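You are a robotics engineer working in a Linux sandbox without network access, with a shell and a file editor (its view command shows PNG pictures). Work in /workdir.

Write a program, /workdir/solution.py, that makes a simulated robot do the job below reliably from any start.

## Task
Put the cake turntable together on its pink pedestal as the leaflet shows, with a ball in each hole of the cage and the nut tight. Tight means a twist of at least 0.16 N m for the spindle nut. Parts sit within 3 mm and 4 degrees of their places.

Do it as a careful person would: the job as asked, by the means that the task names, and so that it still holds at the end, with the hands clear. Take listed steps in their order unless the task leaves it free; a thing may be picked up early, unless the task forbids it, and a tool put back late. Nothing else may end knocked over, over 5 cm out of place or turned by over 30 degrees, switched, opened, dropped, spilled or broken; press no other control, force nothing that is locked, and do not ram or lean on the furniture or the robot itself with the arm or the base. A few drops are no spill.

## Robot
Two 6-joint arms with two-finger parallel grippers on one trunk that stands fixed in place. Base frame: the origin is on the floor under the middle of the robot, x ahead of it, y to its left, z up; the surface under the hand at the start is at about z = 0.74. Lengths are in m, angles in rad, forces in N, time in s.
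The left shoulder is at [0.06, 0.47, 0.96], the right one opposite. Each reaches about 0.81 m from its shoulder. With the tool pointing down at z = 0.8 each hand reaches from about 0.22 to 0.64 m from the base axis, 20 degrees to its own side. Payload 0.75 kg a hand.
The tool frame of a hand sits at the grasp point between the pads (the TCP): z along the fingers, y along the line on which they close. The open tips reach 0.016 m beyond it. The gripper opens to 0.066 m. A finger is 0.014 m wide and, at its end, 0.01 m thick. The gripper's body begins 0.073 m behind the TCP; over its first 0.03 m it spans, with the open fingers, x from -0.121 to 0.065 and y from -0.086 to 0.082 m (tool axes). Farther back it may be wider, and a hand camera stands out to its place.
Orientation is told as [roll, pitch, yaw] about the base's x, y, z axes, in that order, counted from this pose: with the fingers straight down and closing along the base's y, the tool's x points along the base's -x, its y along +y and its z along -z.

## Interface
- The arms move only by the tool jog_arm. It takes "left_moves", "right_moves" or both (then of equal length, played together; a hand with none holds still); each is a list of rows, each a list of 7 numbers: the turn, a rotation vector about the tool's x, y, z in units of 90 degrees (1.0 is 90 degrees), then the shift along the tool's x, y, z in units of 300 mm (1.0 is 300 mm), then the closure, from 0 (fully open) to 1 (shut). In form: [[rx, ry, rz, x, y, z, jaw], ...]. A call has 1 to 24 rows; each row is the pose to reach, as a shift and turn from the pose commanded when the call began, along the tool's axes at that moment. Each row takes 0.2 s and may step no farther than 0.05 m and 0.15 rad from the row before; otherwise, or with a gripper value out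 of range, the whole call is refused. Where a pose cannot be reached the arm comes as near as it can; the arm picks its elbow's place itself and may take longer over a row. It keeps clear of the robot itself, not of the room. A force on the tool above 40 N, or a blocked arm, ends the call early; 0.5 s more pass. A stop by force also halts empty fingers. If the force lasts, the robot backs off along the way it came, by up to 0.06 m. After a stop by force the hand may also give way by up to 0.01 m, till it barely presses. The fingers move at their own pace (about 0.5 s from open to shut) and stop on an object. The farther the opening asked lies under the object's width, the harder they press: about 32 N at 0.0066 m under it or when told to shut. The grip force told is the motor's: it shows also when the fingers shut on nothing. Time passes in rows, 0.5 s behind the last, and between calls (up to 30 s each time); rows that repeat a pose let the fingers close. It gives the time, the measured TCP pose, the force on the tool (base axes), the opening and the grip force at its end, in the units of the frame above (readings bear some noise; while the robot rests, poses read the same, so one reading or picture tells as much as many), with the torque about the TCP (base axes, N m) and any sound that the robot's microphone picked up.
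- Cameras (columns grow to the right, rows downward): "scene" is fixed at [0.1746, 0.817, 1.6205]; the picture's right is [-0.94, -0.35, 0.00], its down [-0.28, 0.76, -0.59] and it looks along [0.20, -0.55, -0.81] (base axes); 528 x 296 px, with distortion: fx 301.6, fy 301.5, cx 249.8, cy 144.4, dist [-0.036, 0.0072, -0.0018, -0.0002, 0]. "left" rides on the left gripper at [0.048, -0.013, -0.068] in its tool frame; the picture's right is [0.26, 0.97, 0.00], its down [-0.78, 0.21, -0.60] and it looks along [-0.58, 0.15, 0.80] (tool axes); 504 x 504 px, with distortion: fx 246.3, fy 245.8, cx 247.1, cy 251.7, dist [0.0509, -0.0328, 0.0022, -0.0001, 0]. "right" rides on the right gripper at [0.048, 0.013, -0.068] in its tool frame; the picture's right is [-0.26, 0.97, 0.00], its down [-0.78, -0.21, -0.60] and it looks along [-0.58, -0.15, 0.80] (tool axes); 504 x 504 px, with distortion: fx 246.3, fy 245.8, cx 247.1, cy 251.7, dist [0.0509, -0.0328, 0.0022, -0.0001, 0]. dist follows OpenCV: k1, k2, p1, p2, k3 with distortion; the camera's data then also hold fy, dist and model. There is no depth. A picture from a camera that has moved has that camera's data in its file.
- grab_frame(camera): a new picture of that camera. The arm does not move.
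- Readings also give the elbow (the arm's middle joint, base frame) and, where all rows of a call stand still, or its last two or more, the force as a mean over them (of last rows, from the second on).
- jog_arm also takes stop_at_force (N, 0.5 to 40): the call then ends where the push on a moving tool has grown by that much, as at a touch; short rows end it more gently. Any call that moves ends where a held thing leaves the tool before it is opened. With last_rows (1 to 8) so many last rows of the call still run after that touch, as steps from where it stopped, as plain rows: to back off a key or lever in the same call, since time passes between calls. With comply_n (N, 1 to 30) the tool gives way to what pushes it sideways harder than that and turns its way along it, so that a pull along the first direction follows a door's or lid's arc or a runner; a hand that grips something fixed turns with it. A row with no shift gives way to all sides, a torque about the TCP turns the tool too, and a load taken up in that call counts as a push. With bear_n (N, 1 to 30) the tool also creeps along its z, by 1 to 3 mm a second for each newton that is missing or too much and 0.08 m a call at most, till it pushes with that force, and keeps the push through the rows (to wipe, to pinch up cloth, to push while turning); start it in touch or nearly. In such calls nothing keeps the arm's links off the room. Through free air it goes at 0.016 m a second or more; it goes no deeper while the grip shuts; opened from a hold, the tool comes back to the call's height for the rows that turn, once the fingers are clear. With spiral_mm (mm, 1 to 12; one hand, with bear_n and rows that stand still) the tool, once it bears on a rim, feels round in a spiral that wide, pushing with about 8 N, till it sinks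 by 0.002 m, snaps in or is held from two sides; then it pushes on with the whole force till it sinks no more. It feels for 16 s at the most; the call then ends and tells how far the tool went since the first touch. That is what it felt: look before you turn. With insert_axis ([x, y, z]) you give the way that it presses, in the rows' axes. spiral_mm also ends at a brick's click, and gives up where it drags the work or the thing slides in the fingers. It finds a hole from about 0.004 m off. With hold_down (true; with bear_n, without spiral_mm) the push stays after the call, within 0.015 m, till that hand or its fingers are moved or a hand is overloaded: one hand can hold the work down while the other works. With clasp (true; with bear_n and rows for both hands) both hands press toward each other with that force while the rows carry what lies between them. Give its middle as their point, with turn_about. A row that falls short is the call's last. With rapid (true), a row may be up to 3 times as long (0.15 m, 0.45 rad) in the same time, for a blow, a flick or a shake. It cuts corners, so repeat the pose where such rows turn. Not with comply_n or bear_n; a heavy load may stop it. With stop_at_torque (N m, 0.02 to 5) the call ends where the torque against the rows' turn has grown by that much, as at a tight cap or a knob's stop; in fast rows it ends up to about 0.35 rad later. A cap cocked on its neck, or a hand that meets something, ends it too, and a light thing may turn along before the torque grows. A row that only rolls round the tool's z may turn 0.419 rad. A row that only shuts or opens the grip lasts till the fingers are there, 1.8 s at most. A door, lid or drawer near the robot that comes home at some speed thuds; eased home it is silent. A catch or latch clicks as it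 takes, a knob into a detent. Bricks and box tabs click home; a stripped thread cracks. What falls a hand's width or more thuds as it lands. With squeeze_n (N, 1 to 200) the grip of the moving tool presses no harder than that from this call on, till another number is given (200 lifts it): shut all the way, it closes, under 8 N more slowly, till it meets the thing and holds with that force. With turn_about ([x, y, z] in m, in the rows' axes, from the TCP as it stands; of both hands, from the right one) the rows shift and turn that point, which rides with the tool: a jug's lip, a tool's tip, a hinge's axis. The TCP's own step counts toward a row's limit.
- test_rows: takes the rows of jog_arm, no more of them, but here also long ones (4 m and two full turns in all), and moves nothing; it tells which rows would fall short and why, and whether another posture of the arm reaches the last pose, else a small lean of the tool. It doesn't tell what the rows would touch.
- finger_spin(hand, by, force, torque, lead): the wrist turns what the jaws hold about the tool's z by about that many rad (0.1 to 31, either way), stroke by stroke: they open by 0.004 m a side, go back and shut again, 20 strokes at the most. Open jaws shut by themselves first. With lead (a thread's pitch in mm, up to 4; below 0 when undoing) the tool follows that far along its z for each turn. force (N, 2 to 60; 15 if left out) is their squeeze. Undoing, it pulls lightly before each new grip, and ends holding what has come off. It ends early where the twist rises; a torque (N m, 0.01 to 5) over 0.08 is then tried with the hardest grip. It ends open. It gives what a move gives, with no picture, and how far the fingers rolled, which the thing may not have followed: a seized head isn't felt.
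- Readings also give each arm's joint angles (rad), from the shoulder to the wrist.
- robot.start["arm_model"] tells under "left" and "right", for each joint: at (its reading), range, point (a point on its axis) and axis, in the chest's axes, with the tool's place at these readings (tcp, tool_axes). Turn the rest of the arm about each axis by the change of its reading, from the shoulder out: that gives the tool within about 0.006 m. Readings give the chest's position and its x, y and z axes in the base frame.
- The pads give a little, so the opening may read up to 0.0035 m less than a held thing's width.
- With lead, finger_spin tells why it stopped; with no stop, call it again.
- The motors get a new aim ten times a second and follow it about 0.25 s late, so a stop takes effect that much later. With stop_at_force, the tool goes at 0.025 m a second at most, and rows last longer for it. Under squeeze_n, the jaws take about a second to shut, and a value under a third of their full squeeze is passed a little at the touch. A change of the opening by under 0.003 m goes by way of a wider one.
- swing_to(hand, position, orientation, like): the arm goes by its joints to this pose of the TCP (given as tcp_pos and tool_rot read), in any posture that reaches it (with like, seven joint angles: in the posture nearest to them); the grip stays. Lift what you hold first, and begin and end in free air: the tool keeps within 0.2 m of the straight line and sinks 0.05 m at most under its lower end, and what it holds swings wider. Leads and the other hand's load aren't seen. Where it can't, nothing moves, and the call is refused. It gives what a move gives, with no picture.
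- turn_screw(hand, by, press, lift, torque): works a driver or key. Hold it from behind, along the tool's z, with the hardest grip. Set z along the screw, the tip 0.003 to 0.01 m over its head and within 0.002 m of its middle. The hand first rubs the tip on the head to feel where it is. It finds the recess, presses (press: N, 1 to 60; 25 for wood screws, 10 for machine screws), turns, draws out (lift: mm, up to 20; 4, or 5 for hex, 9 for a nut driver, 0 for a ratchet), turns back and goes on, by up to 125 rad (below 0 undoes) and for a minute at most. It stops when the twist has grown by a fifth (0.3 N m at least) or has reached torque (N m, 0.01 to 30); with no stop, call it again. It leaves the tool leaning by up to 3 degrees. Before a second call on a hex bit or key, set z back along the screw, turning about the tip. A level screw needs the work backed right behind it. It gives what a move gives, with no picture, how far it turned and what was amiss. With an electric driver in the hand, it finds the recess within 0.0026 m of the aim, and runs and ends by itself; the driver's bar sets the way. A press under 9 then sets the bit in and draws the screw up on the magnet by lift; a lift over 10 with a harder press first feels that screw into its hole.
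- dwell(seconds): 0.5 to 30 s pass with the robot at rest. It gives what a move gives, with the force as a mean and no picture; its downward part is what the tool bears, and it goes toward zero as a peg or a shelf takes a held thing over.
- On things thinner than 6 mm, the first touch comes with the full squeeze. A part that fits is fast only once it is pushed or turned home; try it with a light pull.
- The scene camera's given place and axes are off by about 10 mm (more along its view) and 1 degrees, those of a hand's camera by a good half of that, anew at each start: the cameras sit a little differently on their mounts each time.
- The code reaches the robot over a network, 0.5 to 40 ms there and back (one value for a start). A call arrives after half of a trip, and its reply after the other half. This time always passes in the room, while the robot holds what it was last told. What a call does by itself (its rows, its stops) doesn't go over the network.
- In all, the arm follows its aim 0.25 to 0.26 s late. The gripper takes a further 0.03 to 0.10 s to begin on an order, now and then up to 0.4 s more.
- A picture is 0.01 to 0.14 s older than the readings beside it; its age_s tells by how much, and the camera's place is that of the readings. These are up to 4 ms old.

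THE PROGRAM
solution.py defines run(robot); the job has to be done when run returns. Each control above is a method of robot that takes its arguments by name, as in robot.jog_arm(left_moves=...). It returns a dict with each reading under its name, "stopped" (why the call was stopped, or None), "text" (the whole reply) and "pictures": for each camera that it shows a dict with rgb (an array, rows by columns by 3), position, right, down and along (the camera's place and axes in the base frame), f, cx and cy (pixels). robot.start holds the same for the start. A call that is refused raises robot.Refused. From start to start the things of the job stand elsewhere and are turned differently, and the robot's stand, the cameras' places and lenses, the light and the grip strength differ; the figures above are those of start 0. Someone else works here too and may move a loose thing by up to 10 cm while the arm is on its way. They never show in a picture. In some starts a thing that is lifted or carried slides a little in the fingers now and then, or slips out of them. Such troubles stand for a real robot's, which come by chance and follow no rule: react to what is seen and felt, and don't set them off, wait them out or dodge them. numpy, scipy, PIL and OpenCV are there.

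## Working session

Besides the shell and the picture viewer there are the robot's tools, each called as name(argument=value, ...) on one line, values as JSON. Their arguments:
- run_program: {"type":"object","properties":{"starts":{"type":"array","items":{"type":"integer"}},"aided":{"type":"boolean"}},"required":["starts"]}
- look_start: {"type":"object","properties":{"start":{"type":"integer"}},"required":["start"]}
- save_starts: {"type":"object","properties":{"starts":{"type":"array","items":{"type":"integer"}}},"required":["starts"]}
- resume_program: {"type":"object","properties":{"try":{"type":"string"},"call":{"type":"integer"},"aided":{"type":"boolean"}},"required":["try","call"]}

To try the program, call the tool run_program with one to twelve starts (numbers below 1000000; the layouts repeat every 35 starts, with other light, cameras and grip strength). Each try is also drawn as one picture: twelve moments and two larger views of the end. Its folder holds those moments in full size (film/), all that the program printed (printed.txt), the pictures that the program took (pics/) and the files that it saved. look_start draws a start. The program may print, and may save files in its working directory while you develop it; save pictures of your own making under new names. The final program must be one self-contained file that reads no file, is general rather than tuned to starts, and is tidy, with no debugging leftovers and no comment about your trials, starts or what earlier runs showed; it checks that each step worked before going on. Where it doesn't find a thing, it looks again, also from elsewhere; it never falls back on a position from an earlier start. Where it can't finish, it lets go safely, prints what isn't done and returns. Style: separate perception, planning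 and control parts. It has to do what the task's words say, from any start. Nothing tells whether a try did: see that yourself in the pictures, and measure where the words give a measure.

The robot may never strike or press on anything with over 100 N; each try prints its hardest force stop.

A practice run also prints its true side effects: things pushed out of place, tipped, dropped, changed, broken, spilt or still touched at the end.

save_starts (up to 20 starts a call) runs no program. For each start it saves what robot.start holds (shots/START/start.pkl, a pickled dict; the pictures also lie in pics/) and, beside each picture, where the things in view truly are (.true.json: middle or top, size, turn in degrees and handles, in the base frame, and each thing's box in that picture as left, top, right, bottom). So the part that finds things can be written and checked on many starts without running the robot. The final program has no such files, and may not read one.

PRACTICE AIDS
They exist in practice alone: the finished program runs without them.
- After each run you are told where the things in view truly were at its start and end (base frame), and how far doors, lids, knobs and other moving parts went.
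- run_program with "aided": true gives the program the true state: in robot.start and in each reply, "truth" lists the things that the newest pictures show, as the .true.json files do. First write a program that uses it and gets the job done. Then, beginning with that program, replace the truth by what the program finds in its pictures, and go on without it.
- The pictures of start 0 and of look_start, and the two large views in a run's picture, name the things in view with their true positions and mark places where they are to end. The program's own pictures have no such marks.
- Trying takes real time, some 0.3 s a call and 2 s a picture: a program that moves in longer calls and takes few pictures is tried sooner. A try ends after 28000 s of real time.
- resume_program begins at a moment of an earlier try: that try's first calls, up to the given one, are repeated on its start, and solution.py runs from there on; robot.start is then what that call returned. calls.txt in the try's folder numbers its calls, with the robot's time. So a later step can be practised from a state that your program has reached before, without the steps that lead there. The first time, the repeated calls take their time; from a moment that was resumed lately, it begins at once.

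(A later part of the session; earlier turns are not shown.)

```bash
cd /workdir && wc -l src/*.py dev/* && cat src/a_geometry.py
```

```text
   146 src/a_geometry.py
   481 src/b_perception.py
   172 src/c_planning.py
   108 src/d_control.py
   236 src/e_job.py
    54 dev/ba.py
    12 dev/ba2.py
     9 dev/ba3.py
    19 dev/cam.py
    13 dev/ctl.py
    14 dev/ctl2.py
    62 dev/fing.py
    51 dev/harness.py
    14 dev/jm.py
    32 dev/kin.py
    33 dev/lag.py
    39 dev/lag2.py
     9 dev/lib.py
     5 dev/mk.sh
    14 dev/mont.py
    48 dev/off.py
    45 dev/off2.py
    19 dev/ov.py
    17 dev/rec.py
    16 dev/sheet.py
    15 dev/t1.py
    13 dev/t2.py
    13 dev/t3.py
     5 dev/t4.py
    24 dev/t5.py
    15 dev/t6.py
    19 dev/t7.py
    17 dev/truth.py
    31 dev/x1.py
    35 dev/x2.py
    20 dev/x3.py
    23 dev/x4.py
    30 dev/x5.py
    18 dev/x6.py
    59 dev/xlib.py
    11 dev/zoom.py
  2016 total
"""Puts the cake turntable together: bush, cage, six balls, disc, nut and platter, in that order.

The joint readings are some degrees off, so each arm is first calibrated with its own camera. Every
part is then found by fitting its outline to the pictures, and is measured again once it is held.

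Parts of this file: geometry, perception, planning, control, and the job itself.
Poses are 4 x 4 matrices in the base frame; lengths are in m and angles in rad.
"""
import itertools
from dataclasses import dataclass, field

import cv2
import numpy as np
from scipy.optimize import least_squares
from scipy.spatial.transform import Rotation

# ======================================================================================================
# Geometry
# ======================================================================================================

TABLE = 0.740
DOWN = np.diag([-1.0, 1.0, -1.0])
UP = np.array([0.0, 0.0, 1.0])
norm = np.linalg.norm
inv = np.linalg.inv


class Trouble(Exception):
    """A step could not be done."""


def rot_y(angle):
    c, s = np.cos(angle), np.sin(angle)
    return np.array([[c, 0, s], [0, 1, 0], [-s, 0, c]])


def rot_z(angle):
    c, s = np.cos(angle), np.sin(angle)
    return np.array([[c, -s, 0], [s, c, 0], [0, 0, 1]])


def pose(position=(0, 0, 0), rotation=np.eye(3)):
    matrix = np.eye(4)
    matrix[:3, :3], matrix[:3, 3] = rotation, position
    return matrix


def twist(six):
    """The pose made of a shift and a rotation vector."""
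    return pose(six[:3], cv2.Rodrigues(np.array(six[3:6], float))[0])


def untwist(matrix):
    return np.r_[matrix[:3, 3], Rotation.from_matrix(matrix[:3, :3]).as_rotvec()]


def apply(matrix, points):
    return np.asarray(points) @ matrix[:3, :3].T + matrix[:3, 3]


def shifted(matrix, by):
    return pose(matrix[:3, 3] + by, matrix[:3, :3])


def attitude(heading, lean=0.0, roll=0.0):
    """A tool that points down, leaned toward the heading and then rolled about its own axis."""
    return rot_z(heading) @ rot_y(-lean) @ DOWN @ rot_z(roll)


def unit(vectors):
    return vectors / (norm(vectors, axis=-1, keepdims=True) + 1e-12)


def compass(count, first=0.0):
    """Level unit vectors, evenly spread."""
    angles = first + np.arange(count) * 2 * np.pi / count
    return np.c_[np.cos(angles), np.sin(angles), np.zeros(count)]


class Kinematics:
    """One arm's chain, and how far its true joint angles lie from the ones it reports."""

    UPPER, FORE, HAND = np.array([0.0595, 0.0, 0.3]), 0.3, 0.1997
    LOW = np.array([-2.9, -1.7, 0.2, -2.9, 0.15, -2.9])
    HIGH = np.array([2.9, 1.17, 3.0, 2.9, 2.1, 2.9])

    def __init__(self, shoulder, sign):
        self.shoulder, self.sign = np.array(shoulder, float), sign
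        self.errors = np.zeros(12)  # six joint offsets, three kinds of give, a shift of the shoulder

    def forward(self, joints):
        rotation = rot_z(self.sign * joints[0]) @ rot_y(joints[1])
        elbow = self.shoulder + rotation @ self.UPPER
        rotation = rotation @ rot_y(joints[2])
        wrist = elbow + self.FORE * rotation[:, 2]
        rotation = rotation @ rot_z(self.sign * joints[3]) @ rot_y(joints[4]) @ rot_z(self.sign * joints[5])
        return pose(wrist + self.HAND * rotation[:, 2], rotation)

    def inverse(self, tool):
        """Joint angles with the elbow up and the wrist bent forward, or None beyond the reach."""
        wrist = tool[:3, 3] - self.HAND * tool[:3, 2] - self.shoulder
        upper, crank = norm(self.UPPER), np.arctan2(self.UPPER[0], self.UPPER[2])
        cosine = (wrist @ wrist - upper ** 2 - self.FORE ** 2) / (2 * upper * self.FORE)
        if abs(cosine) > 1:
            return None
        bend, waist = np.arccos(cosine), np.arctan2(wrist[1], wrist[0])
        lift = np.arctan2(norm(wrist[:2]), wrist[2]) - np.arctan2(self.FORE * np.sin(bend), upper + self.FORE * cosine)
        rest = (rot_z(waist) @ rot_y(lift + bend)).T @ tool[:3, :3]
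        return np.array([self.sign * waist, lift - crank, bend + crank, self.sign * np.arctan2(rest[1, 2], rest[0, 2]),
                         np.arccos(np.clip(rest[2, 2], -1, 1)), self.sign * np.arctan2(rest[2, 1], -rest[2, 0])])

    @staticmethod
    def levers(joints):
        """How strongly the arm's own weight bears on each joint."""
        fore, (sin_roll, sin_bend), (cos_roll, cos_bend) = joints[1] + joints[2], np.sin(joints[3:5]), np.cos(joints[3:5])
        return np.array([0, np.sin(joints[1] + 0.2) + np.sin(fore), np.sin(fore), -np.sin(fore) * sin_bend * sin_roll,
                         np.sin(fore) * cos_bend + np.cos(fore) * sin_bend * cos_roll, 0])

    def slip(self, joints, errors):
        """True minus reported angles: an offset of each joint, and some give under the weight."""
        return errors[:6] + errors[[6, 6, 7, 8, 8, 8]] * self.levers(joints)

    def true_pose(self, joints, errors=None):
        errors = self.errors if errors is None else errors
        return shifted(self.forward(joints + self.slip(joints, errors)), errors[9:12])

    def joints_for(self, tool):
        """The reported angles at which the tool truly stands at this pose, or None."""
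        true = self.inverse(shifted(tool, -self.errors[9:]))
        if true is None:
            return None
        return true - self.slip(true - self.slip(true, self.errors), self.errors)

    def reaches(self, tool):
        joints = self.joints_for(tool)
        return joints is not None and (joints > self.LOW).all() and (joints < self.HIGH).all() and joints[2] > 0.6

    def heading_to(self, point):
        return np.arctan2(point[1] - self.shoulder[1], point[0] - self.shoulder[0])

    def between(self, first, last, share):
        """Joint angles part of the way along a straight line of the tool."""
        joints = first + share * (last - first)
        place = (1 - share) * self.forward(first)[:3, 3] + share * self.forward(last)[:3, 3]
        straight = self.inverse(pose(place, self.forward(joints)[:3, :3]))
        return joints if straight is None else straight
```

```bash
cd /workdir && cat src/b_perception.py
```

```text
# ======================================================================================================
# Perception
# ======================================================================================================

class Shape:
    """A part as the camera sees it: edges and round bodies about an origin in the middle of its foot.

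    A cue names the colour on the inner side of an outline. Bodies are cylinders (radius, bottom, top).
    """

    def __init__(self, name, bodies=(), cue=None):
        self.name, self.bodies, self.cue = name, list(bodies), cue
        self.edges, self.walls, self.sphere = [], [], 0.0

    def edge(self, points, tangents, faces, cue, crease):
        """Edge points between two faces; they show as an outline, or also as a crease."""
        spread = [np.broadcast_to(np.array(item, float), np.shape(points)) for item in (points, tangents, *faces)]
        self.edges.append((*spread, cue, crease))
        return self

    def rim(self, radius, height, lid=1, cue=None, crease=False, hole=False, at=(0, 0), count=None):
        around = compass(count or int(np.clip(radius * 1500, 20, 96)))
        return self.edge(np.r_[at, height] + radius * around, np.cross(UP, around),
                         (-around if hole else around, lid * UP), cue, crease)

    def drum(self, radius, bottom, top, cue=None, **options):
        if top - bottom > 0.6 * radius and not options:
            self.walls.append((radius, bottom, top, cue))
        return self.rim(radius, top, 1, cue, **options).rim(radius, bottom, -1, cue, **options)

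    def plate(self, radius, bottom, top, cue):
        return self.rim(radius, top, 1, cue, crease=True).rim(radius, bottom, -1, cue)

    def line(self, start, end, outward, cue=None, count=16):
        points = np.linspace(start, end, count)
        return self.edge(points, unit(points[-1] - points[0]), (outward, outward), cue, None)

    def ball(self, radius):
        self.sphere = radius
        return self

    def outline(self, eye, every=1):
        """Yields points, unit steps outward across the sight line, which points show, and the cue."""
        eye = eye[..., None, :]
        for points, tangents, first, second, cue, crease in self.edges:
            points, tangents, first, second = (item[::every] for item in (points, tangents, first, second))
            sight = eye - points
            faces = (sight * first).sum(-1) > 0, (sight * second).sum(-1) > 0
            across = unit(np.cross(tangents, sight))
            across *= np.sign((across * (first + second)).sum(-1, keepdims=True) + 1e-9)
            shows = faces[0] | faces[1] if crease else faces[0] ^ faces[1]
            yield points + 0 * sight, across, shows | (crease is None), cue
        for radius, bottom, top, cue in self.walls:
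            heights = np.linspace(bottom, top, int((top - bottom) / 0.0025) + 2)[1:-1][::every]
            graze = np.arccos(np.minimum(1, radius / (norm(eye[..., :2], axis=-1) + 1e-9)))
            angles = np.arctan2(eye[..., 1], eye[..., 0]) + graze * np.repeat([1, -1], len(heights))
            across = np.stack([np.cos(angles), np.sin(angles), 0 * angles], -1)
            yield radius * across + np.tile(heights, 2)[:, None] * UP, across, graze + 0 * angles > 0.2, cue
        if self.sphere:
            sight, around = eye - self.sphere * UP, compass(32 // every)
            level = unit(np.cross(sight, [0.02, 0.03, 1.0]))
            across = around[:, :1] * level + around[:, 1:2] * np.cross(unit(sight), level)
            reach = self.sphere / np.sqrt(1 - self.sphere ** 2 / (sight ** 2).sum(-1, keepdims=True))
            yield self.sphere * UP + reach * across, across, np.ones(across.shape[:-1], bool), None

    def hides(self, points, eye, shrink=0.0006):
        """Which points lie behind one of the bodies."""
        sight, hidden = eye - points, np.zeros(points.shape[:-1], bool)
        climb = np.where(abs(sight[..., 2]) < 1e-9, 1e-9, sight[..., 2])
        nearest = -(points[..., :2] * sight[..., :2]).sum(-1) / ((sight[..., :2] ** 2).sum(-1) + 1e-12)
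        for radius, bottom, top in self.bodies:
            ends = np.clip([(height - points[..., 2]) / climb for height in (bottom + shrink, top - shrink)], 0, 1)
            passing = points[..., :2] + np.clip(nearest, ends.min(0), ends.max(0))[..., None] * sight[..., :2]
            hidden |= (ends[0] != ends[1]) & (norm(passing, axis=-1) < radius - shrink)
        return hidden

    @property
    def radius(self):
        return max((body[0] for body in self.bodies), default=0.15)

    @property
    def height(self):
        return max((body[2] for body in self.bodies), default=0.0)


RACE, SHOULDER, THREAD_TOP = 0.0541, 0.095, 0.109  # heights above the pedestal's foot
TRAY_FLOOR, TRAY_RIM, TRAY_HALF = 0.004, 0.012, np.array([0.17, 0.14])
LEAFLET_HALF, LEAFLET_TOP = 0.21, np.array([0.193, 0.0, 0.265])
POCKETS = 0.047 * compass(6)
WORK_AREA = np.array([[0.2, -0.55], [0.78, 0.9]])

PEDESTAL = Shape("pedestal", [(0.085, 0, 0.0078), (0.0645, 0.047, RACE), (0.005, RACE, THREAD_TOP)], "pink")
PEDESTAL.rim(0.085, 0.0078, cue="pink", crease=True).rim(0.06425, RACE, cue="grey", crease=True)
BUSH = Shape("bush", [(0.009, 0, 0.041)], "brass").drum(0.009, 0, 0.041, "brass")
CAGE = Shape("cage", [(0.064, 0, 0.005), (0.015, 0.005, 0.018)], "green").plate(0.064, 0, 0.005, "green")
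BALL = Shape("ball", [(0.0095, 0, 0.019)]).ball(0.0095)
DISC = Shape("disc", [(0.064, 0, 0.0047), (0.02, 0.0047, 0.021)], "dark").drum(0.064, 0, 0.0047, "dark")
NUT = Shape("nut", [(0.014, 0, 0.013)], "brass").drum(0.0138, 0, 0.013, "brass")
PLATTER = Shape("platter", [(0.026, 0, 0.025), (0.11, 0.025, 0.039)], "white").rim(0.11, 0.039, cue="white", crease=True)


def tray_shape():
    shape = Shape("tray", cue="grey")
    for normal in compass(4):
        middle, along = np.r_[TRAY_HALF, 0] * normal + TRAY_RIM * UP, np.r_[TRAY_HALF - 0.025, 0] * np.cross(UP, normal)
        shape.line(middle - along, middle + along, normal, "grey", 24)
    return shape


def leaflet_shape():
    half = np.array([0, LEAFLET_HALF, 0])
    shape = Shape("leaflet", cue="white").line(-half, half, -LEAFLET_TOP, "white", 40)
    return shape.line(half, half + LEAFLET_TOP / 2, half, "white").line(-half, LEAFLET_TOP / 2 - half, -half, "white")


TRAY, LEAFLET = tray_shape(), leaflet_shape()

FINGER_TIP, FINGER_FRONT, FINGER_BACK = 0.0152, 0.008, -0.0016


def finger_corners(side, width):
    """A finger's two corners at the tip, and the ways in which its outline runs back from them."""
    near, far = (np.array([x, side * width / 2, FINGER_TIP]) for x in (FINGER_FRONT, FINGER_BACK))
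    return near, far, np.array([0.209, side * 0.414, -1]), np.array([-0.350, side * 0.0953, -1])


def fingers_shape(width):
    shape = Shape("fingers")
    for side in (1, -1):
        near, far, near_way, far_way = finger_corners(side, width)
        back = near + [0, side * 0.0026, 0]
        shape.line(0.85 * near + 0.15 * far, 0.15 * near + 0.85 * far, [0, -side, 1], "dark", 8)
        shape.line(far + 0.003 * far_way, far + 0.05 * far_way, [-1, -side, 0], "dark", 24)
        shape.line(back + 0.003 * near_way, back + 0.036 * near_way, [1, side * 0.3, 1], "dark", 20)
    return shape


@dataclass(eq=False)
class Thing:
    """Something in the room, and where it was last seen."""
    shape: Shape
    place: np.ndarray

    @property
    def spot(self):
        return self.place[:3, 3]

    def hides(self, points, eye):
        inward = inv(self.place)
        return self.shape.hides(apply(inward, points), apply(inward, eye), -0.0015)

    def distance(self, points, footprint=False):
        """How far the points are from it, or from the ground that it takes up."""
        x, y, z = np.moveaxis(apply(inv(self.place), points), -1, 0)
        if self.shape is LEAFLET:
            slope = unit(LEAFLET_TOP)
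            return np.max([z * slope[0] - x * slope[2], abs(y) - LEAFLET_HALF, z - LEAFLET_TOP[2]], 0)
        if self.shape is TRAY:
            beyond = np.stack([abs(x), abs(y)], -1) - TRAY_HALF + 0.02
            outside = norm(np.maximum(beyond, 0), axis=-1) + np.minimum(beyond.max(-1), 0) - 0.02
            rim = np.maximum(abs(outside + 0.004) - 0.004, z - TRAY_RIM)
            return rim if footprint else np.minimum(rim, np.maximum(outside, z - TRAY_FLOOR + 0.004))
        if footprint:
            return np.hypot(x, y) - (0.026 if self.shape is PLATTER else self.shape.radius)
        gaps = [(np.hypot(x, y) - radius, np.maximum(bottom - z, z - top)) for radius, bottom, top in self.shape.bodies]
        return np.min([np.hypot(*np.maximum(gap, 0)) + np.minimum(np.maximum(*gap), 0) for gap in gaps], 0)


def sample(image, pixels):
    flat = np.asarray(pixels, np.float32).reshape(-1, 2)
    rows = np.concatenate([flat, np.zeros((256 - len(flat) % 256, 2), np.float32)]).reshape(-1, 256, 2)
    values = cv2.remap(image, rows, None, cv2.INTER_LINEAR, borderMode=cv2.BORDER_REPLICATE)
    return values.reshape(-1, *image.shape[2:])[:len(flat)].reshape(pixels.shape[:-1] + image.shape[2:])


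class Camera:
    """A hand's camera: its lens, where it truly sits on the hand, and its colour cast."""

    WOOD = np.array([1.0, 0.775, 0.5])

    def __init__(self, shot, chain, joints):
        self.chain = chain
        self.focus, self.centre = np.array([shot["f"], shot["fy"]]), np.array([shot["cx"], shot["cy"]])
        self.distortion = np.array(shot["dist"], float)
        self.told = inv(chain.forward(joints)) @ self.place_of(shot)
        self.mount = self.by_fingers = self.told
        self.gains = np.ones(3, np.float32)

    @staticmethod
    def place_of(shot):
        axes = np.array([shot["right"], shot["down"], shot["along"]]).T
        return pose(shot["position"], Rotation.from_matrix(axes).as_matrix())

    def project(self, points):
        depth = np.maximum(points[..., 2], 1e-4)
        x, y = points[..., 0] / depth, points[..., 1] / depth
        k1, k2, p1, p2, k3 = self.distortion
        square = np.minimum(x * x + y * y, 2.5)
        radial = 1 + square * (k1 + square * (k2 + square * k3))
        radial, mixed = radial + 2 * np.clip(p1 * y + p2 * x, -0.1, 0.1), square[..., None] * [p2, p1]
        return (np.stack([x * radial, y * radial], -1) + mixed) * self.focus + self.centre

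    def rays(self, pixels):
        matrix = np.array([[self.focus[0], 0, self.centre[0]], [0, self.focus[1], self.centre[1]], [0, 0, 1]])
        flat = cv2.undistortPoints(np.asarray(pixels, float).reshape(-1, 1, 2), matrix, self.distortion)
        return np.c_[flat.reshape(-1, 2), np.ones(len(flat))]

    def balance(self, images):
        """Sets the gains so that the table's wood has the same hue in every light."""
        colours = np.concatenate([image[:220:4, ::4].reshape(-1, 3) for image in images]).astype(float)
        colours = colours[(colours[:, 0] > 50) & (colours[:, 0] < 245)]
        hues = colours / colours[:, :1]
        wood = (hues[:, 2] < 0.72 * hues[:, 1]) & (hues[:, 2] > 0.15) & (hues[:, 1] > 0.5) & (hues[:, 1] < 0.9)
        if wood.sum() > 200:
            self.gains = (self.WOOD / np.median(hues[wood], 0)).astype(np.float32)


class Picture:
    """A picture of a hand's camera, with the arm's posture and what the hand itself covers."""

    def __init__(self, camera, shot, width):
        self.camera, self.raw, self.width = camera, shot["rgb"], width
        self.joints = camera.chain.inverse(camera.place_of(shot) @ inv(camera.told))
        self.forget()

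    def forget(self):
        """Drops what was worked out with an earlier calibration."""
        self.layers = {}

    @property
    def tool(self):
        return self.camera.chain.true_pose(self.joints)

    @property
    def place(self):
        return self.tool @ self.camera.mount

    def layer(self, name):
        """The colours, a colour cue, or the pixels in which the room cannot be seen."""
        if name not in self.layers:
            self.layers[name] = np.float32(self.covered() if name == "covered" else self.tint(name))
        return self.layers[name]

    def tint(self, name):
        if name == "colour":
            return cv2.GaussianBlur(self.raw.astype(np.float32) * self.camera.gains, (0, 0), 0.7)
        colour = self.layer("colour")
        red, green, blue = cv2.split(colour)
        light = (red + green + blue) / 3 + 8
        if name == "pink":
            return np.clip(((red + blue) / 2 - green) / light * 5, 0, 1)
        if name == "green":
            return np.log(np.maximum(green - np.maximum(red, blue), 0) + 0.1 * light + 3) * 0.7
        if name == "brass":
            glare = np.clip(np.minimum(np.minimum(red, green / self.camera.gains[1]) - 215, green - blue) / 20, 0, 1)
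            return np.maximum(glare, np.clip((np.minimum(green, red * 0.85) - blue) / (green + 6) * 5 - 2.2, 0, 1))
        if name == "grey":
            return np.clip(1.4 - (red - np.minimum(green, blue)) / light * 3, 0, 1)
        if name == "white":
            return 2 * np.log(blue + 8)
        return np.log(light) * (-2 if name == "dark" else 1)

    def covered(self):
        mask = np.ones(self.raw.shape[:2], np.uint8)
        mask[4:-4, 4:-4] = 0
        for side in (1, -1):
            near, far, near_way, far_way = finger_corners(side, self.width)
            back = near + [0, side * 0.0026, 0]
            chain = [far + length * far_way for length in (0.075, 0.06, 0.04, 0.02, 0)] + [near]
            chain += [back + length * near_way for length in (0, 0.015, 0.03)]
            pixels = self.camera.project(apply(inv(self.camera.mount), np.array(chain)))
            edge = np.sign(pixels[-1, 0] - pixels[5, 0]) * 2000
            rise = min(0, (pixels[-1, 1] - pixels[-2, 1]) / abs(pixels[-1, 0] - pixels[-2, 0]))
            corners = [pixels[-1] + [edge, 2000 * rise], [edge, 2000], [pixels[0, 0], 2000]]
            cv2.fillPoly(mask, [np.int32(np.vstack([pixels, corners]).round())], 1)
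        return cv2.dilate(mask, np.ones((7, 7), np.uint8))

    def clear(self, pixels):
        return sample(self.layer("covered"), pixels) < 0.5

    def trace(self, pixels, normals, cue, reach):
        """How far along each normal the best edge lies, in pixels, and whether there is one."""
        steps = np.arange(-reach - 2, reach + 2.01, 0.5)
        lines = pixels[:, None] + steps[:, None] * normals[:, None]
        colours, steps = sample(self.layer("colour"), lines), steps[4:-4]
        slope = norm(colours[:, 5:-3] - colours[:, 3:-5], axis=2)
        score = slope / np.sqrt(colours[:, 4:-4].mean(2) + 10) * np.exp(-0.7 * (steps / reach) ** 2)
        if cue:
            level = sample(self.layer(cue), lines)
            score *= np.clip(3 * (level[:, :-8] - level[:, 8:]) - 0.15, 0, 1)
        score[:, 1:-1] *= (slope[:, 1:-1] >= slope[:, 2:]) & (slope[:, 1:-1] > slope[:, :-2])
        score[:, [0, -1]] = 0
        rows, best = np.arange(len(pixels)), np.clip(score.argmax(1), 1, len(steps) - 2)
        before, peak, after = (slope[rows, best + step] for step in (-1, 0, 1))
        fine = np.clip(0.25 * (before - after) / np.minimum(before - 2 * peak + after, -1e-6), -0.5, 0.5)
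        return steps[best] + fine, score[rows, best] > 0.3


@dataclass
class Fit:
    """Where a shape was found; the share of its visible outline that lies on edges tells how surely."""
    place: np.ndarray
    share: float
    count: int
    weight: np.ndarray


def measure(shape, place, picture, reach, blockers):
    """The outline's misses in pixels, how they change with the shape's pose, and which have an edge."""
    relative = inv(picture.place) @ place
    eye, parts = inv(relative)[:3, 3], [(np.zeros(0), np.zeros((0, 6)), np.zeros(0, bool))]
    for points, across, shows, cue in shape.outline(eye):
        pixels = picture.camera.project(apply(relative, points))
        shows = shows & ~shape.hides(points, eye)
        if shape.name != "fingers":
            shows &= picture.clear(pixels)
        for blocker in blockers:
            shows &= ~blocker.hides(apply(place, points), apply(place, eye))
        if not shows.any():
            continue
        points, across, pixels = points[shows], across[shows], pixels[shows]
        moved = picture.camera.project(apply(relative, points[:, None] + 1e-5 * np.eye(3)))
        flow = (moved - pixels[:, None]) / 1e-5
        along = np.einsum("ni,nij->nj", np.cross(across, eye - points), flow)
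        normals = unit(along[:, ::-1] * [1, -1])
        normals *= np.sign(np.einsum("ni,nij,nj->n", across, flow, normals))[:, None]
        pull = np.einsum("nij,nj->ni", flow, normals)
        misses, found = picture.trace(pixels, normals, cue, reach)
        parts.append((misses, np.c_[pull, np.cross(points, pull)], found))
    return [np.concatenate(column) for column in zip(*parts)]


def fit(shape, guess, pictures, doubt, reaches=(8, 5, 3, 2), blockers=()):
    """Moves the shape from a guess, uncertain by doubt in its own six axes, onto the pictures' edges."""
    place, prior = guess, np.diag(1 / np.square(doubt))
    for reach in reaches:
        misses, slopes, found = map(np.concatenate, zip(*(measure(shape, place, picture, reach, blockers)
                                                          for picture in pictures)))
        drift, step = untwist(inv(guess) @ place), np.zeros(6)
        for scale in reach * np.array([1, 0.5, 0.3, 0.2, 0.2]):
            trust = found / (1 + ((misses - slopes @ step) / scale) ** 2) / max(1, reach / 2) ** 2
            weight = slopes.T @ (slopes * trust[:, None])
            step = np.linalg.solve(weight + prior, slopes.T @ (trust * misses) - prior @ drift)
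        place = place @ twist(step)
    hits = found & (abs(misses - slopes @ step) < 0.8)
    return Fit(place, hits.sum() / max(len(hits), 1), int(hits.sum()), weight)


def outline_likeness(shape, picture, spots):
    """For each spot: how well the colours on both sides of the outline fit, and how much of it shows."""
    place = picture.place
    eyes = np.float32(place[:3, 3] - spots)
    total, seen, whole = np.zeros((3, len(spots)))
    for points, across, shows, cue in shape.outline(eyes, 2):
        sight, offset = points - eyes[:, None], across * (0.0025 if shape.radius < 0.03 else 0.007)
        inner, outer = (picture.camera.project((sight + way * offset) @ place[:3, :3]) for way in (-1, 1))
        clear = shows & picture.clear(inner) & picture.clear(outer)
        if cue:
            contrast = sample(picture.layer(cue), inner) - sample(picture.layer(cue), outer)
            total += (np.clip(contrast / 0.7, -1, 1) * clear).sum(1)
            seen, whole = seen + clear.sum(1), whole + shows.sum(1)
    return total / np.maximum(seen, 1), seen / np.maximum(whole, 1)


def ball_likeness(shape, picture, spots):
    """A steel ball mirrors its surroundings: a grey core with a glint, amid a calm background."""
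    sight = apply(inv(picture.place), spots + shape.sphere * UP)
    level = unit(np.cross(sight, [0, 1, 0]))
    middle = picture.camera.project(sight)
    axes = [picture.camera.project(sight + shape.sphere * way) - middle for way in (level, np.cross(unit(sight), level))]
    pattern = np.vstack([0 * compass(1), 0.25 * compass(6), 0.5 * compass(11), 0.8 * compass(12), 1.45 * compass(12)])
    pixels = middle[:, None] + pattern[:, :1] * axes[0][:, None] + pattern[:, 1:2] * axes[1][:, None]
    light = sample(picture.layer("light"), pixels)
    core, rim, around = np.sort(light[:, :18]), light[:, 18:30], light[:, 30:]
    ground = np.median(around, 1, keepdims=True)
    glint = core[:, -2:].mean(1) - np.maximum(core[:, :9].mean(1), np.sort(rim)[:, -4])
    shade = np.clip(ground[:, 0] - np.median(rim, 1), -0.3, 0.2)
    unrest = np.sort(abs(around - ground))[:, :9].mean(1)
    tinted = 1 - sample(picture.layer("grey"), pixels[:, :7]).mean(1)
    score = 1.4 * np.minimum(glint, 0.6) + shade - 2 * unrest - 0.6 * tinted
    return score, picture.clear(pixels).mean(1) ** 4


def search(shape, pictures, level, things=(), around=None, least=0.25):
    """Places where the pictures together show such a part, as (score, position), best first."""
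    step = 0.002 if shape.radius < 0.03 else 0.008
    low, high = WORK_AREA if around is None else (around[0][:2] - around[1], around[0][:2] + around[1])
    spots = np.stack(np.meshgrid(*map(np.arange, low, high, [step] * 2), level), -1).reshape(-1, 3)
    for thing in things:
        spots = spots[thing.distance(spots + 0.008 * UP, True) > 0.5 * min(shape.radius, 0.02)]
    total, weights = np.zeros((2, len(spots)))
    for picture in pictures:
        place, middles = picture.place, spots + shape.height / 2 * UP
        ranges = norm(middles - place[:3, 3], axis=1)
        pixels = picture.camera.project(apply(inv(place), middles))
        keep = np.flatnonzero((abs(pixels - picture.camera.centre) < 290).all(1) & (ranges < 0.52))
        if shape.radius < 0.03:
            keep = keep[picture.clear(pixels[keep])]
        for thing in things:
            keep = keep[~thing.hides(middles[keep], place[:3, 3])]
        weight = 1 / np.maximum(ranges, 0.2) ** 2
        if shape.cue == "brass":
            near = sample(cv2.dilate(picture.layer("brass"), np.ones((15, 15))), pixels[keep]) > 0.5
            weights[keep[~near]] += weight[keep[~near]]
            keep = keep[near]
        if len(keep):
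            score, showing = (ball_likeness if shape.sphere else outline_likeness)(shape, picture, spots[keep])
            weight = weight[keep] * showing * (showing > 0.4)
            total[keep] += score * weight
            weights[keep] += weight
    scores, found = total / (weights + 2), []
    while len(found) < 12 and len(spots) and scores.max() > least:
        best = scores.argmax()
        found.append((scores[best], spots[best]))
        scores[norm(spots - spots[best], axis=1) < 1.7 * shape.radius] = -1
    return found


def calibrate_mount(camera, pictures):
    """Finds where the camera sits on the hand from the outline of the open fingers."""
    still = Picture.__new__(Picture)
    still.camera, still.joints, still.width = camera, pictures[0].joints, pictures[0].width
    still.raw, still.layers = np.sort([picture.raw for picture in pictures], 0)[len(pictures) * 3 // 4], {}
    shape, camera.mount = fingers_shape(still.width), camera.told
    fits = [fit(shape, still.tool @ pose(offset), [still], [0.006] * 3 + [0.008] * 3, (30, 20, 12, 7, 4, 3, 2, 2))
            for offset in [(0, 0, 0), (0.008, 0, 0), (-0.008, 0, 0), (0, 0, 0.01), (0, 0, -0.01)]]
    best = max(fits, key=lambda found: found.count)
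    camera.mount = camera.by_fingers = inv(best.place) @ still.tool @ camera.told
    return best


def sight(shape, picture, level):
    """A large part in one picture, fitted so loosely that the arm's errors do not matter; or None."""
    best = None
    for _, spot in search(shape, [picture], level)[:2]:
        found = fit(shape, pose(spot), [picture], [0.02, 0.02, 0.015, 0.07, 0.07, 1e-4], (12, 8, 5, 3, 2, 2))
        fair = found.place[2, 2] > 0.98 and abs(found.place[2, 3] - level) < 0.04
        if fair and found.share > 0.72 and found.count > 55 and (best is None or found.count > best.count):
            best = found
    return best


def calibrate_arms(cameras, sightings, levels, slack=0.0006):
    """Finds the joints' errors that make all sightings of the large parts agree.

    A sighting is a picture, a shape, its pose in the camera's frame, and the weight of that pose.
    Returns where the parts stand and how badly each sighting fits.
    """
    size = 18 * len(cameras)
    shapes = list(dict.fromkeys(shape for _, shape, _, _ in sightings))
    spots = [np.median([(picture.place @ seen)[:3, 3] for picture, other, seen, _ in sightings if other is shape], 0)
             for shape in shapes]
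    start = np.r_[np.zeros(size), np.ravel([[*spot[:2], levels[shape][0]] for shape, spot in zip(shapes, spots)])]
    doubt = np.r_[np.tile(np.repeat([0.01, 0.045, 0.003, 0.005, slack, 0.002], 3), len(cameras)),
                  np.ravel([[0.1, 0.1, levels[shape][1]] for shape in shapes])]
    noise = np.diag(np.square([0.0003, 0.0003, 0.0004, 0.003, 0.003]))
    whiten = [inv(np.linalg.cholesky(inv(weight[:5, :5] + np.eye(5)) + noise)) for *_, weight in sightings]
    backs = [inv(seen) for _, _, seen, _ in sightings]

    def misses(values):
        arms = dict(zip(cameras, values[:size].reshape(-1, 18)))
        places, views, rows = values[size:].reshape(-1, 3), {}, []
        for (picture, shape, _, _), back, scale in zip(sightings, backs, whiten):
            if picture not in views:
                camera, own = picture.camera, arms[picture.camera]
                views[picture] = inv(camera.chain.true_pose(picture.joints, own[:12]) @ twist(own[12:]) @ camera.by_fingers)
            error = back @ views[picture]
            rows.append(scale @ np.r_[apply(error, places[shapes.index(shape)]), -error[1, 2], error[0, 2]])
        return np.array(rows)

    values, trust = start, np.ones(len(sightings))
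    for limit in (40, 12, 5, 3):
        values = least_squares(lambda x: np.r_[(misses(x) * trust[:, None]).ravel(), (x - start) / doubt], values,
                               x_scale=doubt, method="lm", max_nfev=3 * len(values)).x
        bad = norm(misses(values), axis=1)
        trust = 1 / (1 + (bad / limit) ** 2)
    for camera, own in zip(cameras, values[:size].reshape(-1, 18)):
        camera.chain.errors, camera.mount = own[:12], twist(own[12:]) @ camera.by_fingers
    return dict(zip(shapes, values[size:].reshape(-1, 3))), bad
```

```bash
cd /workdir && cat src/c_planning.py src/d_control.py
```

```text
# ======================================================================================================
# Planning
# ======================================================================================================

@dataclass
class Grip:
    """How a part is taken from above: which point of its axis goes to which point between the fingers."""
    height: float
    between: tuple
    ground: float  # the face under the fingertips
    width: float
    opening: float


GRIPS = {
    BUSH: Grip(0.022, (0.003, 0, FINGER_TIP), 0.0, 0.018, 0.040),
    CAGE: Grip(0.0075, (0.003, 0, FINGER_TIP), 0.005, 0.030, 0.048),
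    BALL: Grip(0.0095, (0.0025, 0, 0.0085), 0.0, 0.019, 0.034),
    DISC: Grip(0.008, (0.003, 0, FINGER_TIP), 0.0047, 0.040, 0.058),
    NUT: Grip(0.003, (0.001, 0, FINGER_TIP), 0.0, 0.028, 0.044),
}
LEANS = (0.0, 0.08, 0.16, 0.24, 0.32, 0.4, 0.48, 0.56, 0.64, 0.72)


def finger_points(width):
    return np.array([[x, side * (width / 2 + y), FINGER_TIP - back]
                     for side in (1, -1) for back in (0, 0.01, 0.022, 0.036, 0.052, 0.07)
                     for x in np.linspace(FINGER_BACK - 0.35 * back, FINGER_FRONT + 0.21 * back, 3)
                     for y in (0.095 * back, max(0.008, 0.003 + 0.42 * back))])


def body_points():
    rail = itertools.product((-0.035, 0, 0.035), np.linspace(-0.086, 0.086, 9), (-0.073, -0.103))
    cameras = itertools.product((-0.121, -0.09, -0.06, 0.05, 0.065), (-0.035, -0.012, 0.012, 0.035), (-0.066, -0.103))
    wrist = [0.045 * way + back * UP for way in compass(8) for back in (-0.14, -0.19, -0.24)]
    return np.array([*rail, *cameras, *wrist])


BODY = body_points()


def surface_points(shape):
    return np.array([radius * way + height * UP for radius, bottom, top in shape.bodies
                     for height in (bottom, top) for way in compass(8 + int(radius * 300))])


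def clearance(points, things):
    """The least distance from the points to any of the things."""
    middle = points.mean(0)
    reach = norm(points - middle, axis=1).max() + 0.28
    return min([thing.distance(points).min() for thing in things if norm(thing.spot - middle) < reach], default=1.0)


def floor_at(spot, things):
    """The height of the table or tray under a spot."""
    trays = [thing for thing in things if thing.shape is TRAY]
    on_tray = any((abs(apply(inv(tray.place), spot)[:2]) < TRAY_HALF).all() for tray in trays)
    return TABLE + TRAY_FLOOR * on_tray


def grasp_pose(shape, spot, rotation):
    """The tool's pose for taking a part that stands at the spot."""
    grip = GRIPS[shape]
    tool = pose(spot + grip.height * UP - rotation @ grip.between, rotation)
    lowest = apply(tool, finger_points(grip.opening))[:, 2].min()
    return shifted(tool, max(0, spot[2] + grip.ground + 0.0025 - lowest) * UP)


def stance_cost(chain, tool, opening, things):
    """How poor a pose is for fine work with a straight way up from it; infinite if it cannot be used."""
    if not (chain.reaches(tool) and chain.reaches(shifted(tool, 0.05 * UP))):
        return np.inf
    joints, body = chain.joints_for(tool), apply(tool, BODY)
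    fingers = clearance(apply(tool, finger_points(opening)), things)
    housing = min(clearance(body, things), body[:, 2].min() - TABLE)
    if fingers < -0.004 or housing < 0.002:
        return np.inf
    crowding = max(0, 1 - fingers / 0.008) ** 2 + max(0, 1 - housing / 0.025) ** 2
    return crowding + 0.03 * joints[5] ** 2 + 0.1 * joints[3] ** 2 + 2 * max(0, 0.55 - joints[4])


def best_grasp(chain, shape, spot, things, leans=LEANS):
    """The cost and pose of the best way to close the fingers round a part at the spot."""
    best = (np.inf, None, None)
    for lean in leans:
        if 2.5 * lean ** 2 + 0.3 * lean > best[0]:
            break
        for turn in np.arange(-10, 11) * np.pi / 12:
            tool = grasp_pose(shape, spot, attitude(chain.heading_to(spot) + turn, lean))
            cost = stance_cost(chain, tool, GRIPS[shape].opening, things) + 2.5 * lean ** 2 + 0.3 * lean
            if cost < best[0]:
                best = (cost, tool, lean)
    return best


def best_placing(chain, held, spot, opening, things):
    """The cost and tool pose for standing a round part upright on a spot; held is its pose in the hand."""
    tools = [pose(spot, rot_z(turn)) @ inv(held) for turn in np.arange(36) * np.pi / 18]
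    return min(((stance_cost(chain, tool, opening, things), tool) for tool in tools), key=lambda option: option[0])


def best_transfer(chain, thing, spot, things):
    """The cost and the grasp with which one arm can take a part and stand it on the spot."""
    others = [other for other in things if other is not thing]
    if thing.shape is BALL:
        cost, tool, _ = best_grasp(chain, BALL, thing.spot, others)
        return cost + best_grasp(chain, BALL, spot, others)[0], tool
    best = (np.inf, None)
    for lean in LEANS:
        if 2.5 * lean ** 2 + 0.3 * lean > best[0]:
            break
        cost, tool, _ = best_grasp(chain, thing.shape, thing.spot, others, [lean])
        if tool is not None:
            cost += best_placing(chain, inv(tool) @ pose(thing.spot), spot, GRIPS[thing.shape].opening, others)[0]
            best = min(best, (cost, tool), key=lambda option: option[0])
    return best


def relay_spots(thing, giver, taker, things):
    """Free, level spots where one arm can set a part down for the other, best first."""
    others = [other for other in things if other is not thing]
    spots = np.stack(np.meshgrid(np.arange(0.25, 0.6, 0.01), np.arange(-0.25, 0.25, 0.01), TABLE), -1).reshape(-1, 3)
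    ground = [apply(other.place, [*(TRAY_HALF * corner), 0]) for other in things if other.shape is TRAY
              for corner in itertools.product((1, -1), repeat=2)] + [other.spot for other in things]
    hull = cv2.convexHull(np.float32(ground)[:, :2].copy())
    inside = np.array([cv2.pointPolygonTest(hull, (float(x), float(y)), True) for x, y, _ in spots])
    room = np.min([other.distance(spots + 0.008 * UP, True) for other in others] + [inside], 0) - thing.shape.radius
    spots[:, 2] = [floor_at(spot, things) for spot in spots]
    strain = [np.maximum(norm((spots - chain.shoulder)[:, :2], axis=1) - 0.55, 0) for chain in (giver, taker)]
    costs = strain[0] + 2 * strain[1] + 2 * np.maximum(0.03 - room, 0) + 0.02 * norm(spots - thing.spot, axis=1)
    costs += (0.1 if thing.shape is BALL else 0.02) * (spots[:, 2] == TABLE)
    return [spots[index] for index in np.argsort(costs) if room[index] > 0.005][:40:8]


def within_reach(chain, tool):
    """The pose itself, or the nearest one toward the shoulder that the arm reaches."""
    inward = unit((chain.shoulder - tool[:3, 3]) * [1, 1, 0])
    options = (shifted(tool, way * inward) for way in np.arange(0, 0.2, 0.005))
    return next((option for option in options if chain.reaches(option)), None)


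def route(chain, start, end, points, things):
    """Poses that lead up, across and down to the end, as low as keeps the points clear of everything."""
    best = (-np.inf, [end])
    for inward, rise in itertools.product((0.0, 0.08), (0.0, 0.025, 0.05, 0.08, 0.12)):
        level = max(start[2, 3], end[2, 3]) + rise
        corners = [within_reach(chain, shifted(tool, [-inward, 0, level - tool[2, 3]])) for tool in (start, end)]
        if any(corner is None for corner in corners):
            continue
        first, last = map(chain.joints_for, corners)
        count = 3 + int(norm(end[:3, 3] - start[:3, 3]) / 0.015 + abs(last - first).max() / 0.12)
        swept = [apply(chain.true_pose(chain.between(first, last, share)), points) for share in np.linspace(0, 1, count)]
        room = min(min(clearance(cloud, things), cloud[:, 2].min() - TABLE) for cloud in swept)
        way = [corner for corner, tool in zip(corners, (start, end)) if norm(corner - tool) > 0.003] + [end]
        if room > 0.016:
            return way
        best = max(best, (room, way), key=lambda option: option[0])
    if best[0] < 0:
        raise Trouble("there is no clear way for the hand")
    return best[1]


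def viewpoint(chain, target, turn=0.0, lean=0.0, distance=0.17):
    """A pose in which the tool points at the target from a distance, leaned more if the reach asks it."""
    for more in np.arange(0, 0.7, 0.07):
        rotation = rot_z(chain.heading_to(target)) @ rot_y(-more) @ attitude(turn, lean)
        tool = pose(target - distance * rotation[:, 2], rotation)
        if chain.reaches(tool):
            return tool
    return None


# ======================================================================================================
# Control
# ======================================================================================================

class Arm:
    """Moves one arm to true poses in spite of its soft, sticking joints."""

    SAG = np.array([0, 0.0125, 0.007, 0.015, 0.007, 0])  # how far each joint hangs under its aim, per lever
    PLAY = np.array([0.002, 0.013, 0.007, 0.003, 0.006, 0.003])  # how far each joint trails by friction
    OPEN = 0.066

    def __init__(self, robot, hand):
        self.robot, self.hand = robot, hand
        model = robot.start["arm_model"][hand]
        self.chain = Kinematics(np.add(robot.start["chest position"], model["point"][1]), model["axis"][0][2])
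        self.jaw, self.trim, self.side = 0.0, np.zeros(6), np.zeros(6)
        self.read(robot.start)
        self.goal = self.aim = self.joints
        self.camera = Camera(robot.start["pictures"][hand], self.chain, self.joints)

    def read(self, reply):
        self.reply = reply
        self.joints = np.delete(reply[self.hand + "_joint angles"], 2)
        self.width = reply[self.hand + "_width"]

    @property
    def tool(self):
        return self.chain.true_pose(self.joints)

    def aim_for(self, joints):
        return joints - self.SAG * self.chain.levers(joints) + self.PLAY * self.side - self.trim

    def anchor(self):
        """Rows count from the motors' aim, so this gives them an aim that is known outright."""
        self.goal, self.side = self.joints, np.zeros(6)
        aim = self.chain.forward(self.aim_for(self.joints + [0, -0.02, 0.02, 0, 0, 0]))
        angles = Rotation.from_matrix(aim[:3, :3] @ DOWN).as_euler("xyz")
        self.read(self.robot.swing_to(hand=self.hand, position=aim[:3, 3].tolist(), orientation=angles.tolist(),
                                      like=list(self.reply[self.hand + "_joint angles"])))
        self.goal, self.aim = self.joints, self.chain.inverse(aim)

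    def follow(self, path, **options):
        """Runs through joint angles and returns why the robot stopped on the way, or None."""
        for first in range(0, len(path), 24):
            origin, rows = inv(self.chain.forward(self.aim)), []
            lead = self.aim - self.goal
            for joints in path[first:first + 24]:
                self.side = np.clip(self.side + (joints - self.goal) / 0.001, -1, 1)
                lead += np.clip(0.6 * (self.aim_for(joints) - joints - lead), -0.012, 0.012)
                self.goal, self.aim = joints, joints + lead
                step = untwist(origin @ self.chain.forward(self.aim))
                rows.append([*map(float, step[3:] / (np.pi / 2)), *map(float, step[:3] / 0.3), self.jaw])
            self.read(self.robot.jog_arm(**{self.hand + "_moves": rows}, **options))
            if self.reply["stopped"]:
                self.goal, self.aim = self.joints, self.aim_for(self.joints)
                return self.reply["stopped"]
        return None

    def line(self, first, last, pace):
        """Joint angles of the rows along a straight line; it starts and ends slowly."""
        way = untwist(inv(self.chain.forward(first)) @ self.chain.forward(last))
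        turn = max(norm(way[3:]), 0.8 * abs(last - first)[3:].sum())
        count = int(np.ceil(max(norm(way[:3]) / pace, turn / min(0.095, 6 * pace)))) + 2
        steps = np.minimum(1, np.minimum(np.arange(1, count + 1) / 2, np.arange(count, 0, -1) ** 2 / 6))
        return [self.chain.between(first, last, share) for share in np.cumsum(steps) / steps.sum()]

    def move(self, *tools, pace=0.03, **options):
        """Goes through the poses along straight lines, at about this distance a row."""
        path = [self.goal]
        for tool in tools:
            joints = self.chain.joints_for(tool)
            if joints is None:
                raise Trouble(f"the {self.hand} hand does not reach there")
            path += self.line(path[-1], joints, pace)
        return self.follow(path[1:], **options)

    def learn(self):
        """Makes up from now on for what the joints fall short of; only for use in free air."""
        miss = self.joints - self.goal
        self.trim = self.trim + 0.65 * miss * (abs(miss) > 0.0007)

    def set_opening(self, width, **options):
        self.jaw = float(np.clip(1 - width / self.OPEN, 0, 1))
        return self.follow([self.goal] * 4, **options)

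    def look(self):
        return Picture(self.camera, self.robot.grab_frame(camera=self.hand)["pictures"][self.hand], self.width)

    def above(self, tool):
        """How far the hand stands above a pose."""
        return self.tool[2, 3] - tool[2, 3]

    def lower(self, tool, heights, free=True):
        """Sinks in stages to these heights above the pose; False as soon as something holds it up.

        The joints keep their direction on the way down, so the hand runs far more truly than it can be
        shifted. In free air each stage makes up for the miss of the one before."""
        for height in heights:
            way = abs(self.above(tool) - height)
            if self.move(shifted(tool, height * UP), pace=np.clip(way / 3, 0.002, 0.008)):
                return False
            if self.above(tool) - height > (0.006 if way > 0.012 else 0.0035):
                return False
            if free:
                self.learn()
        return True
```

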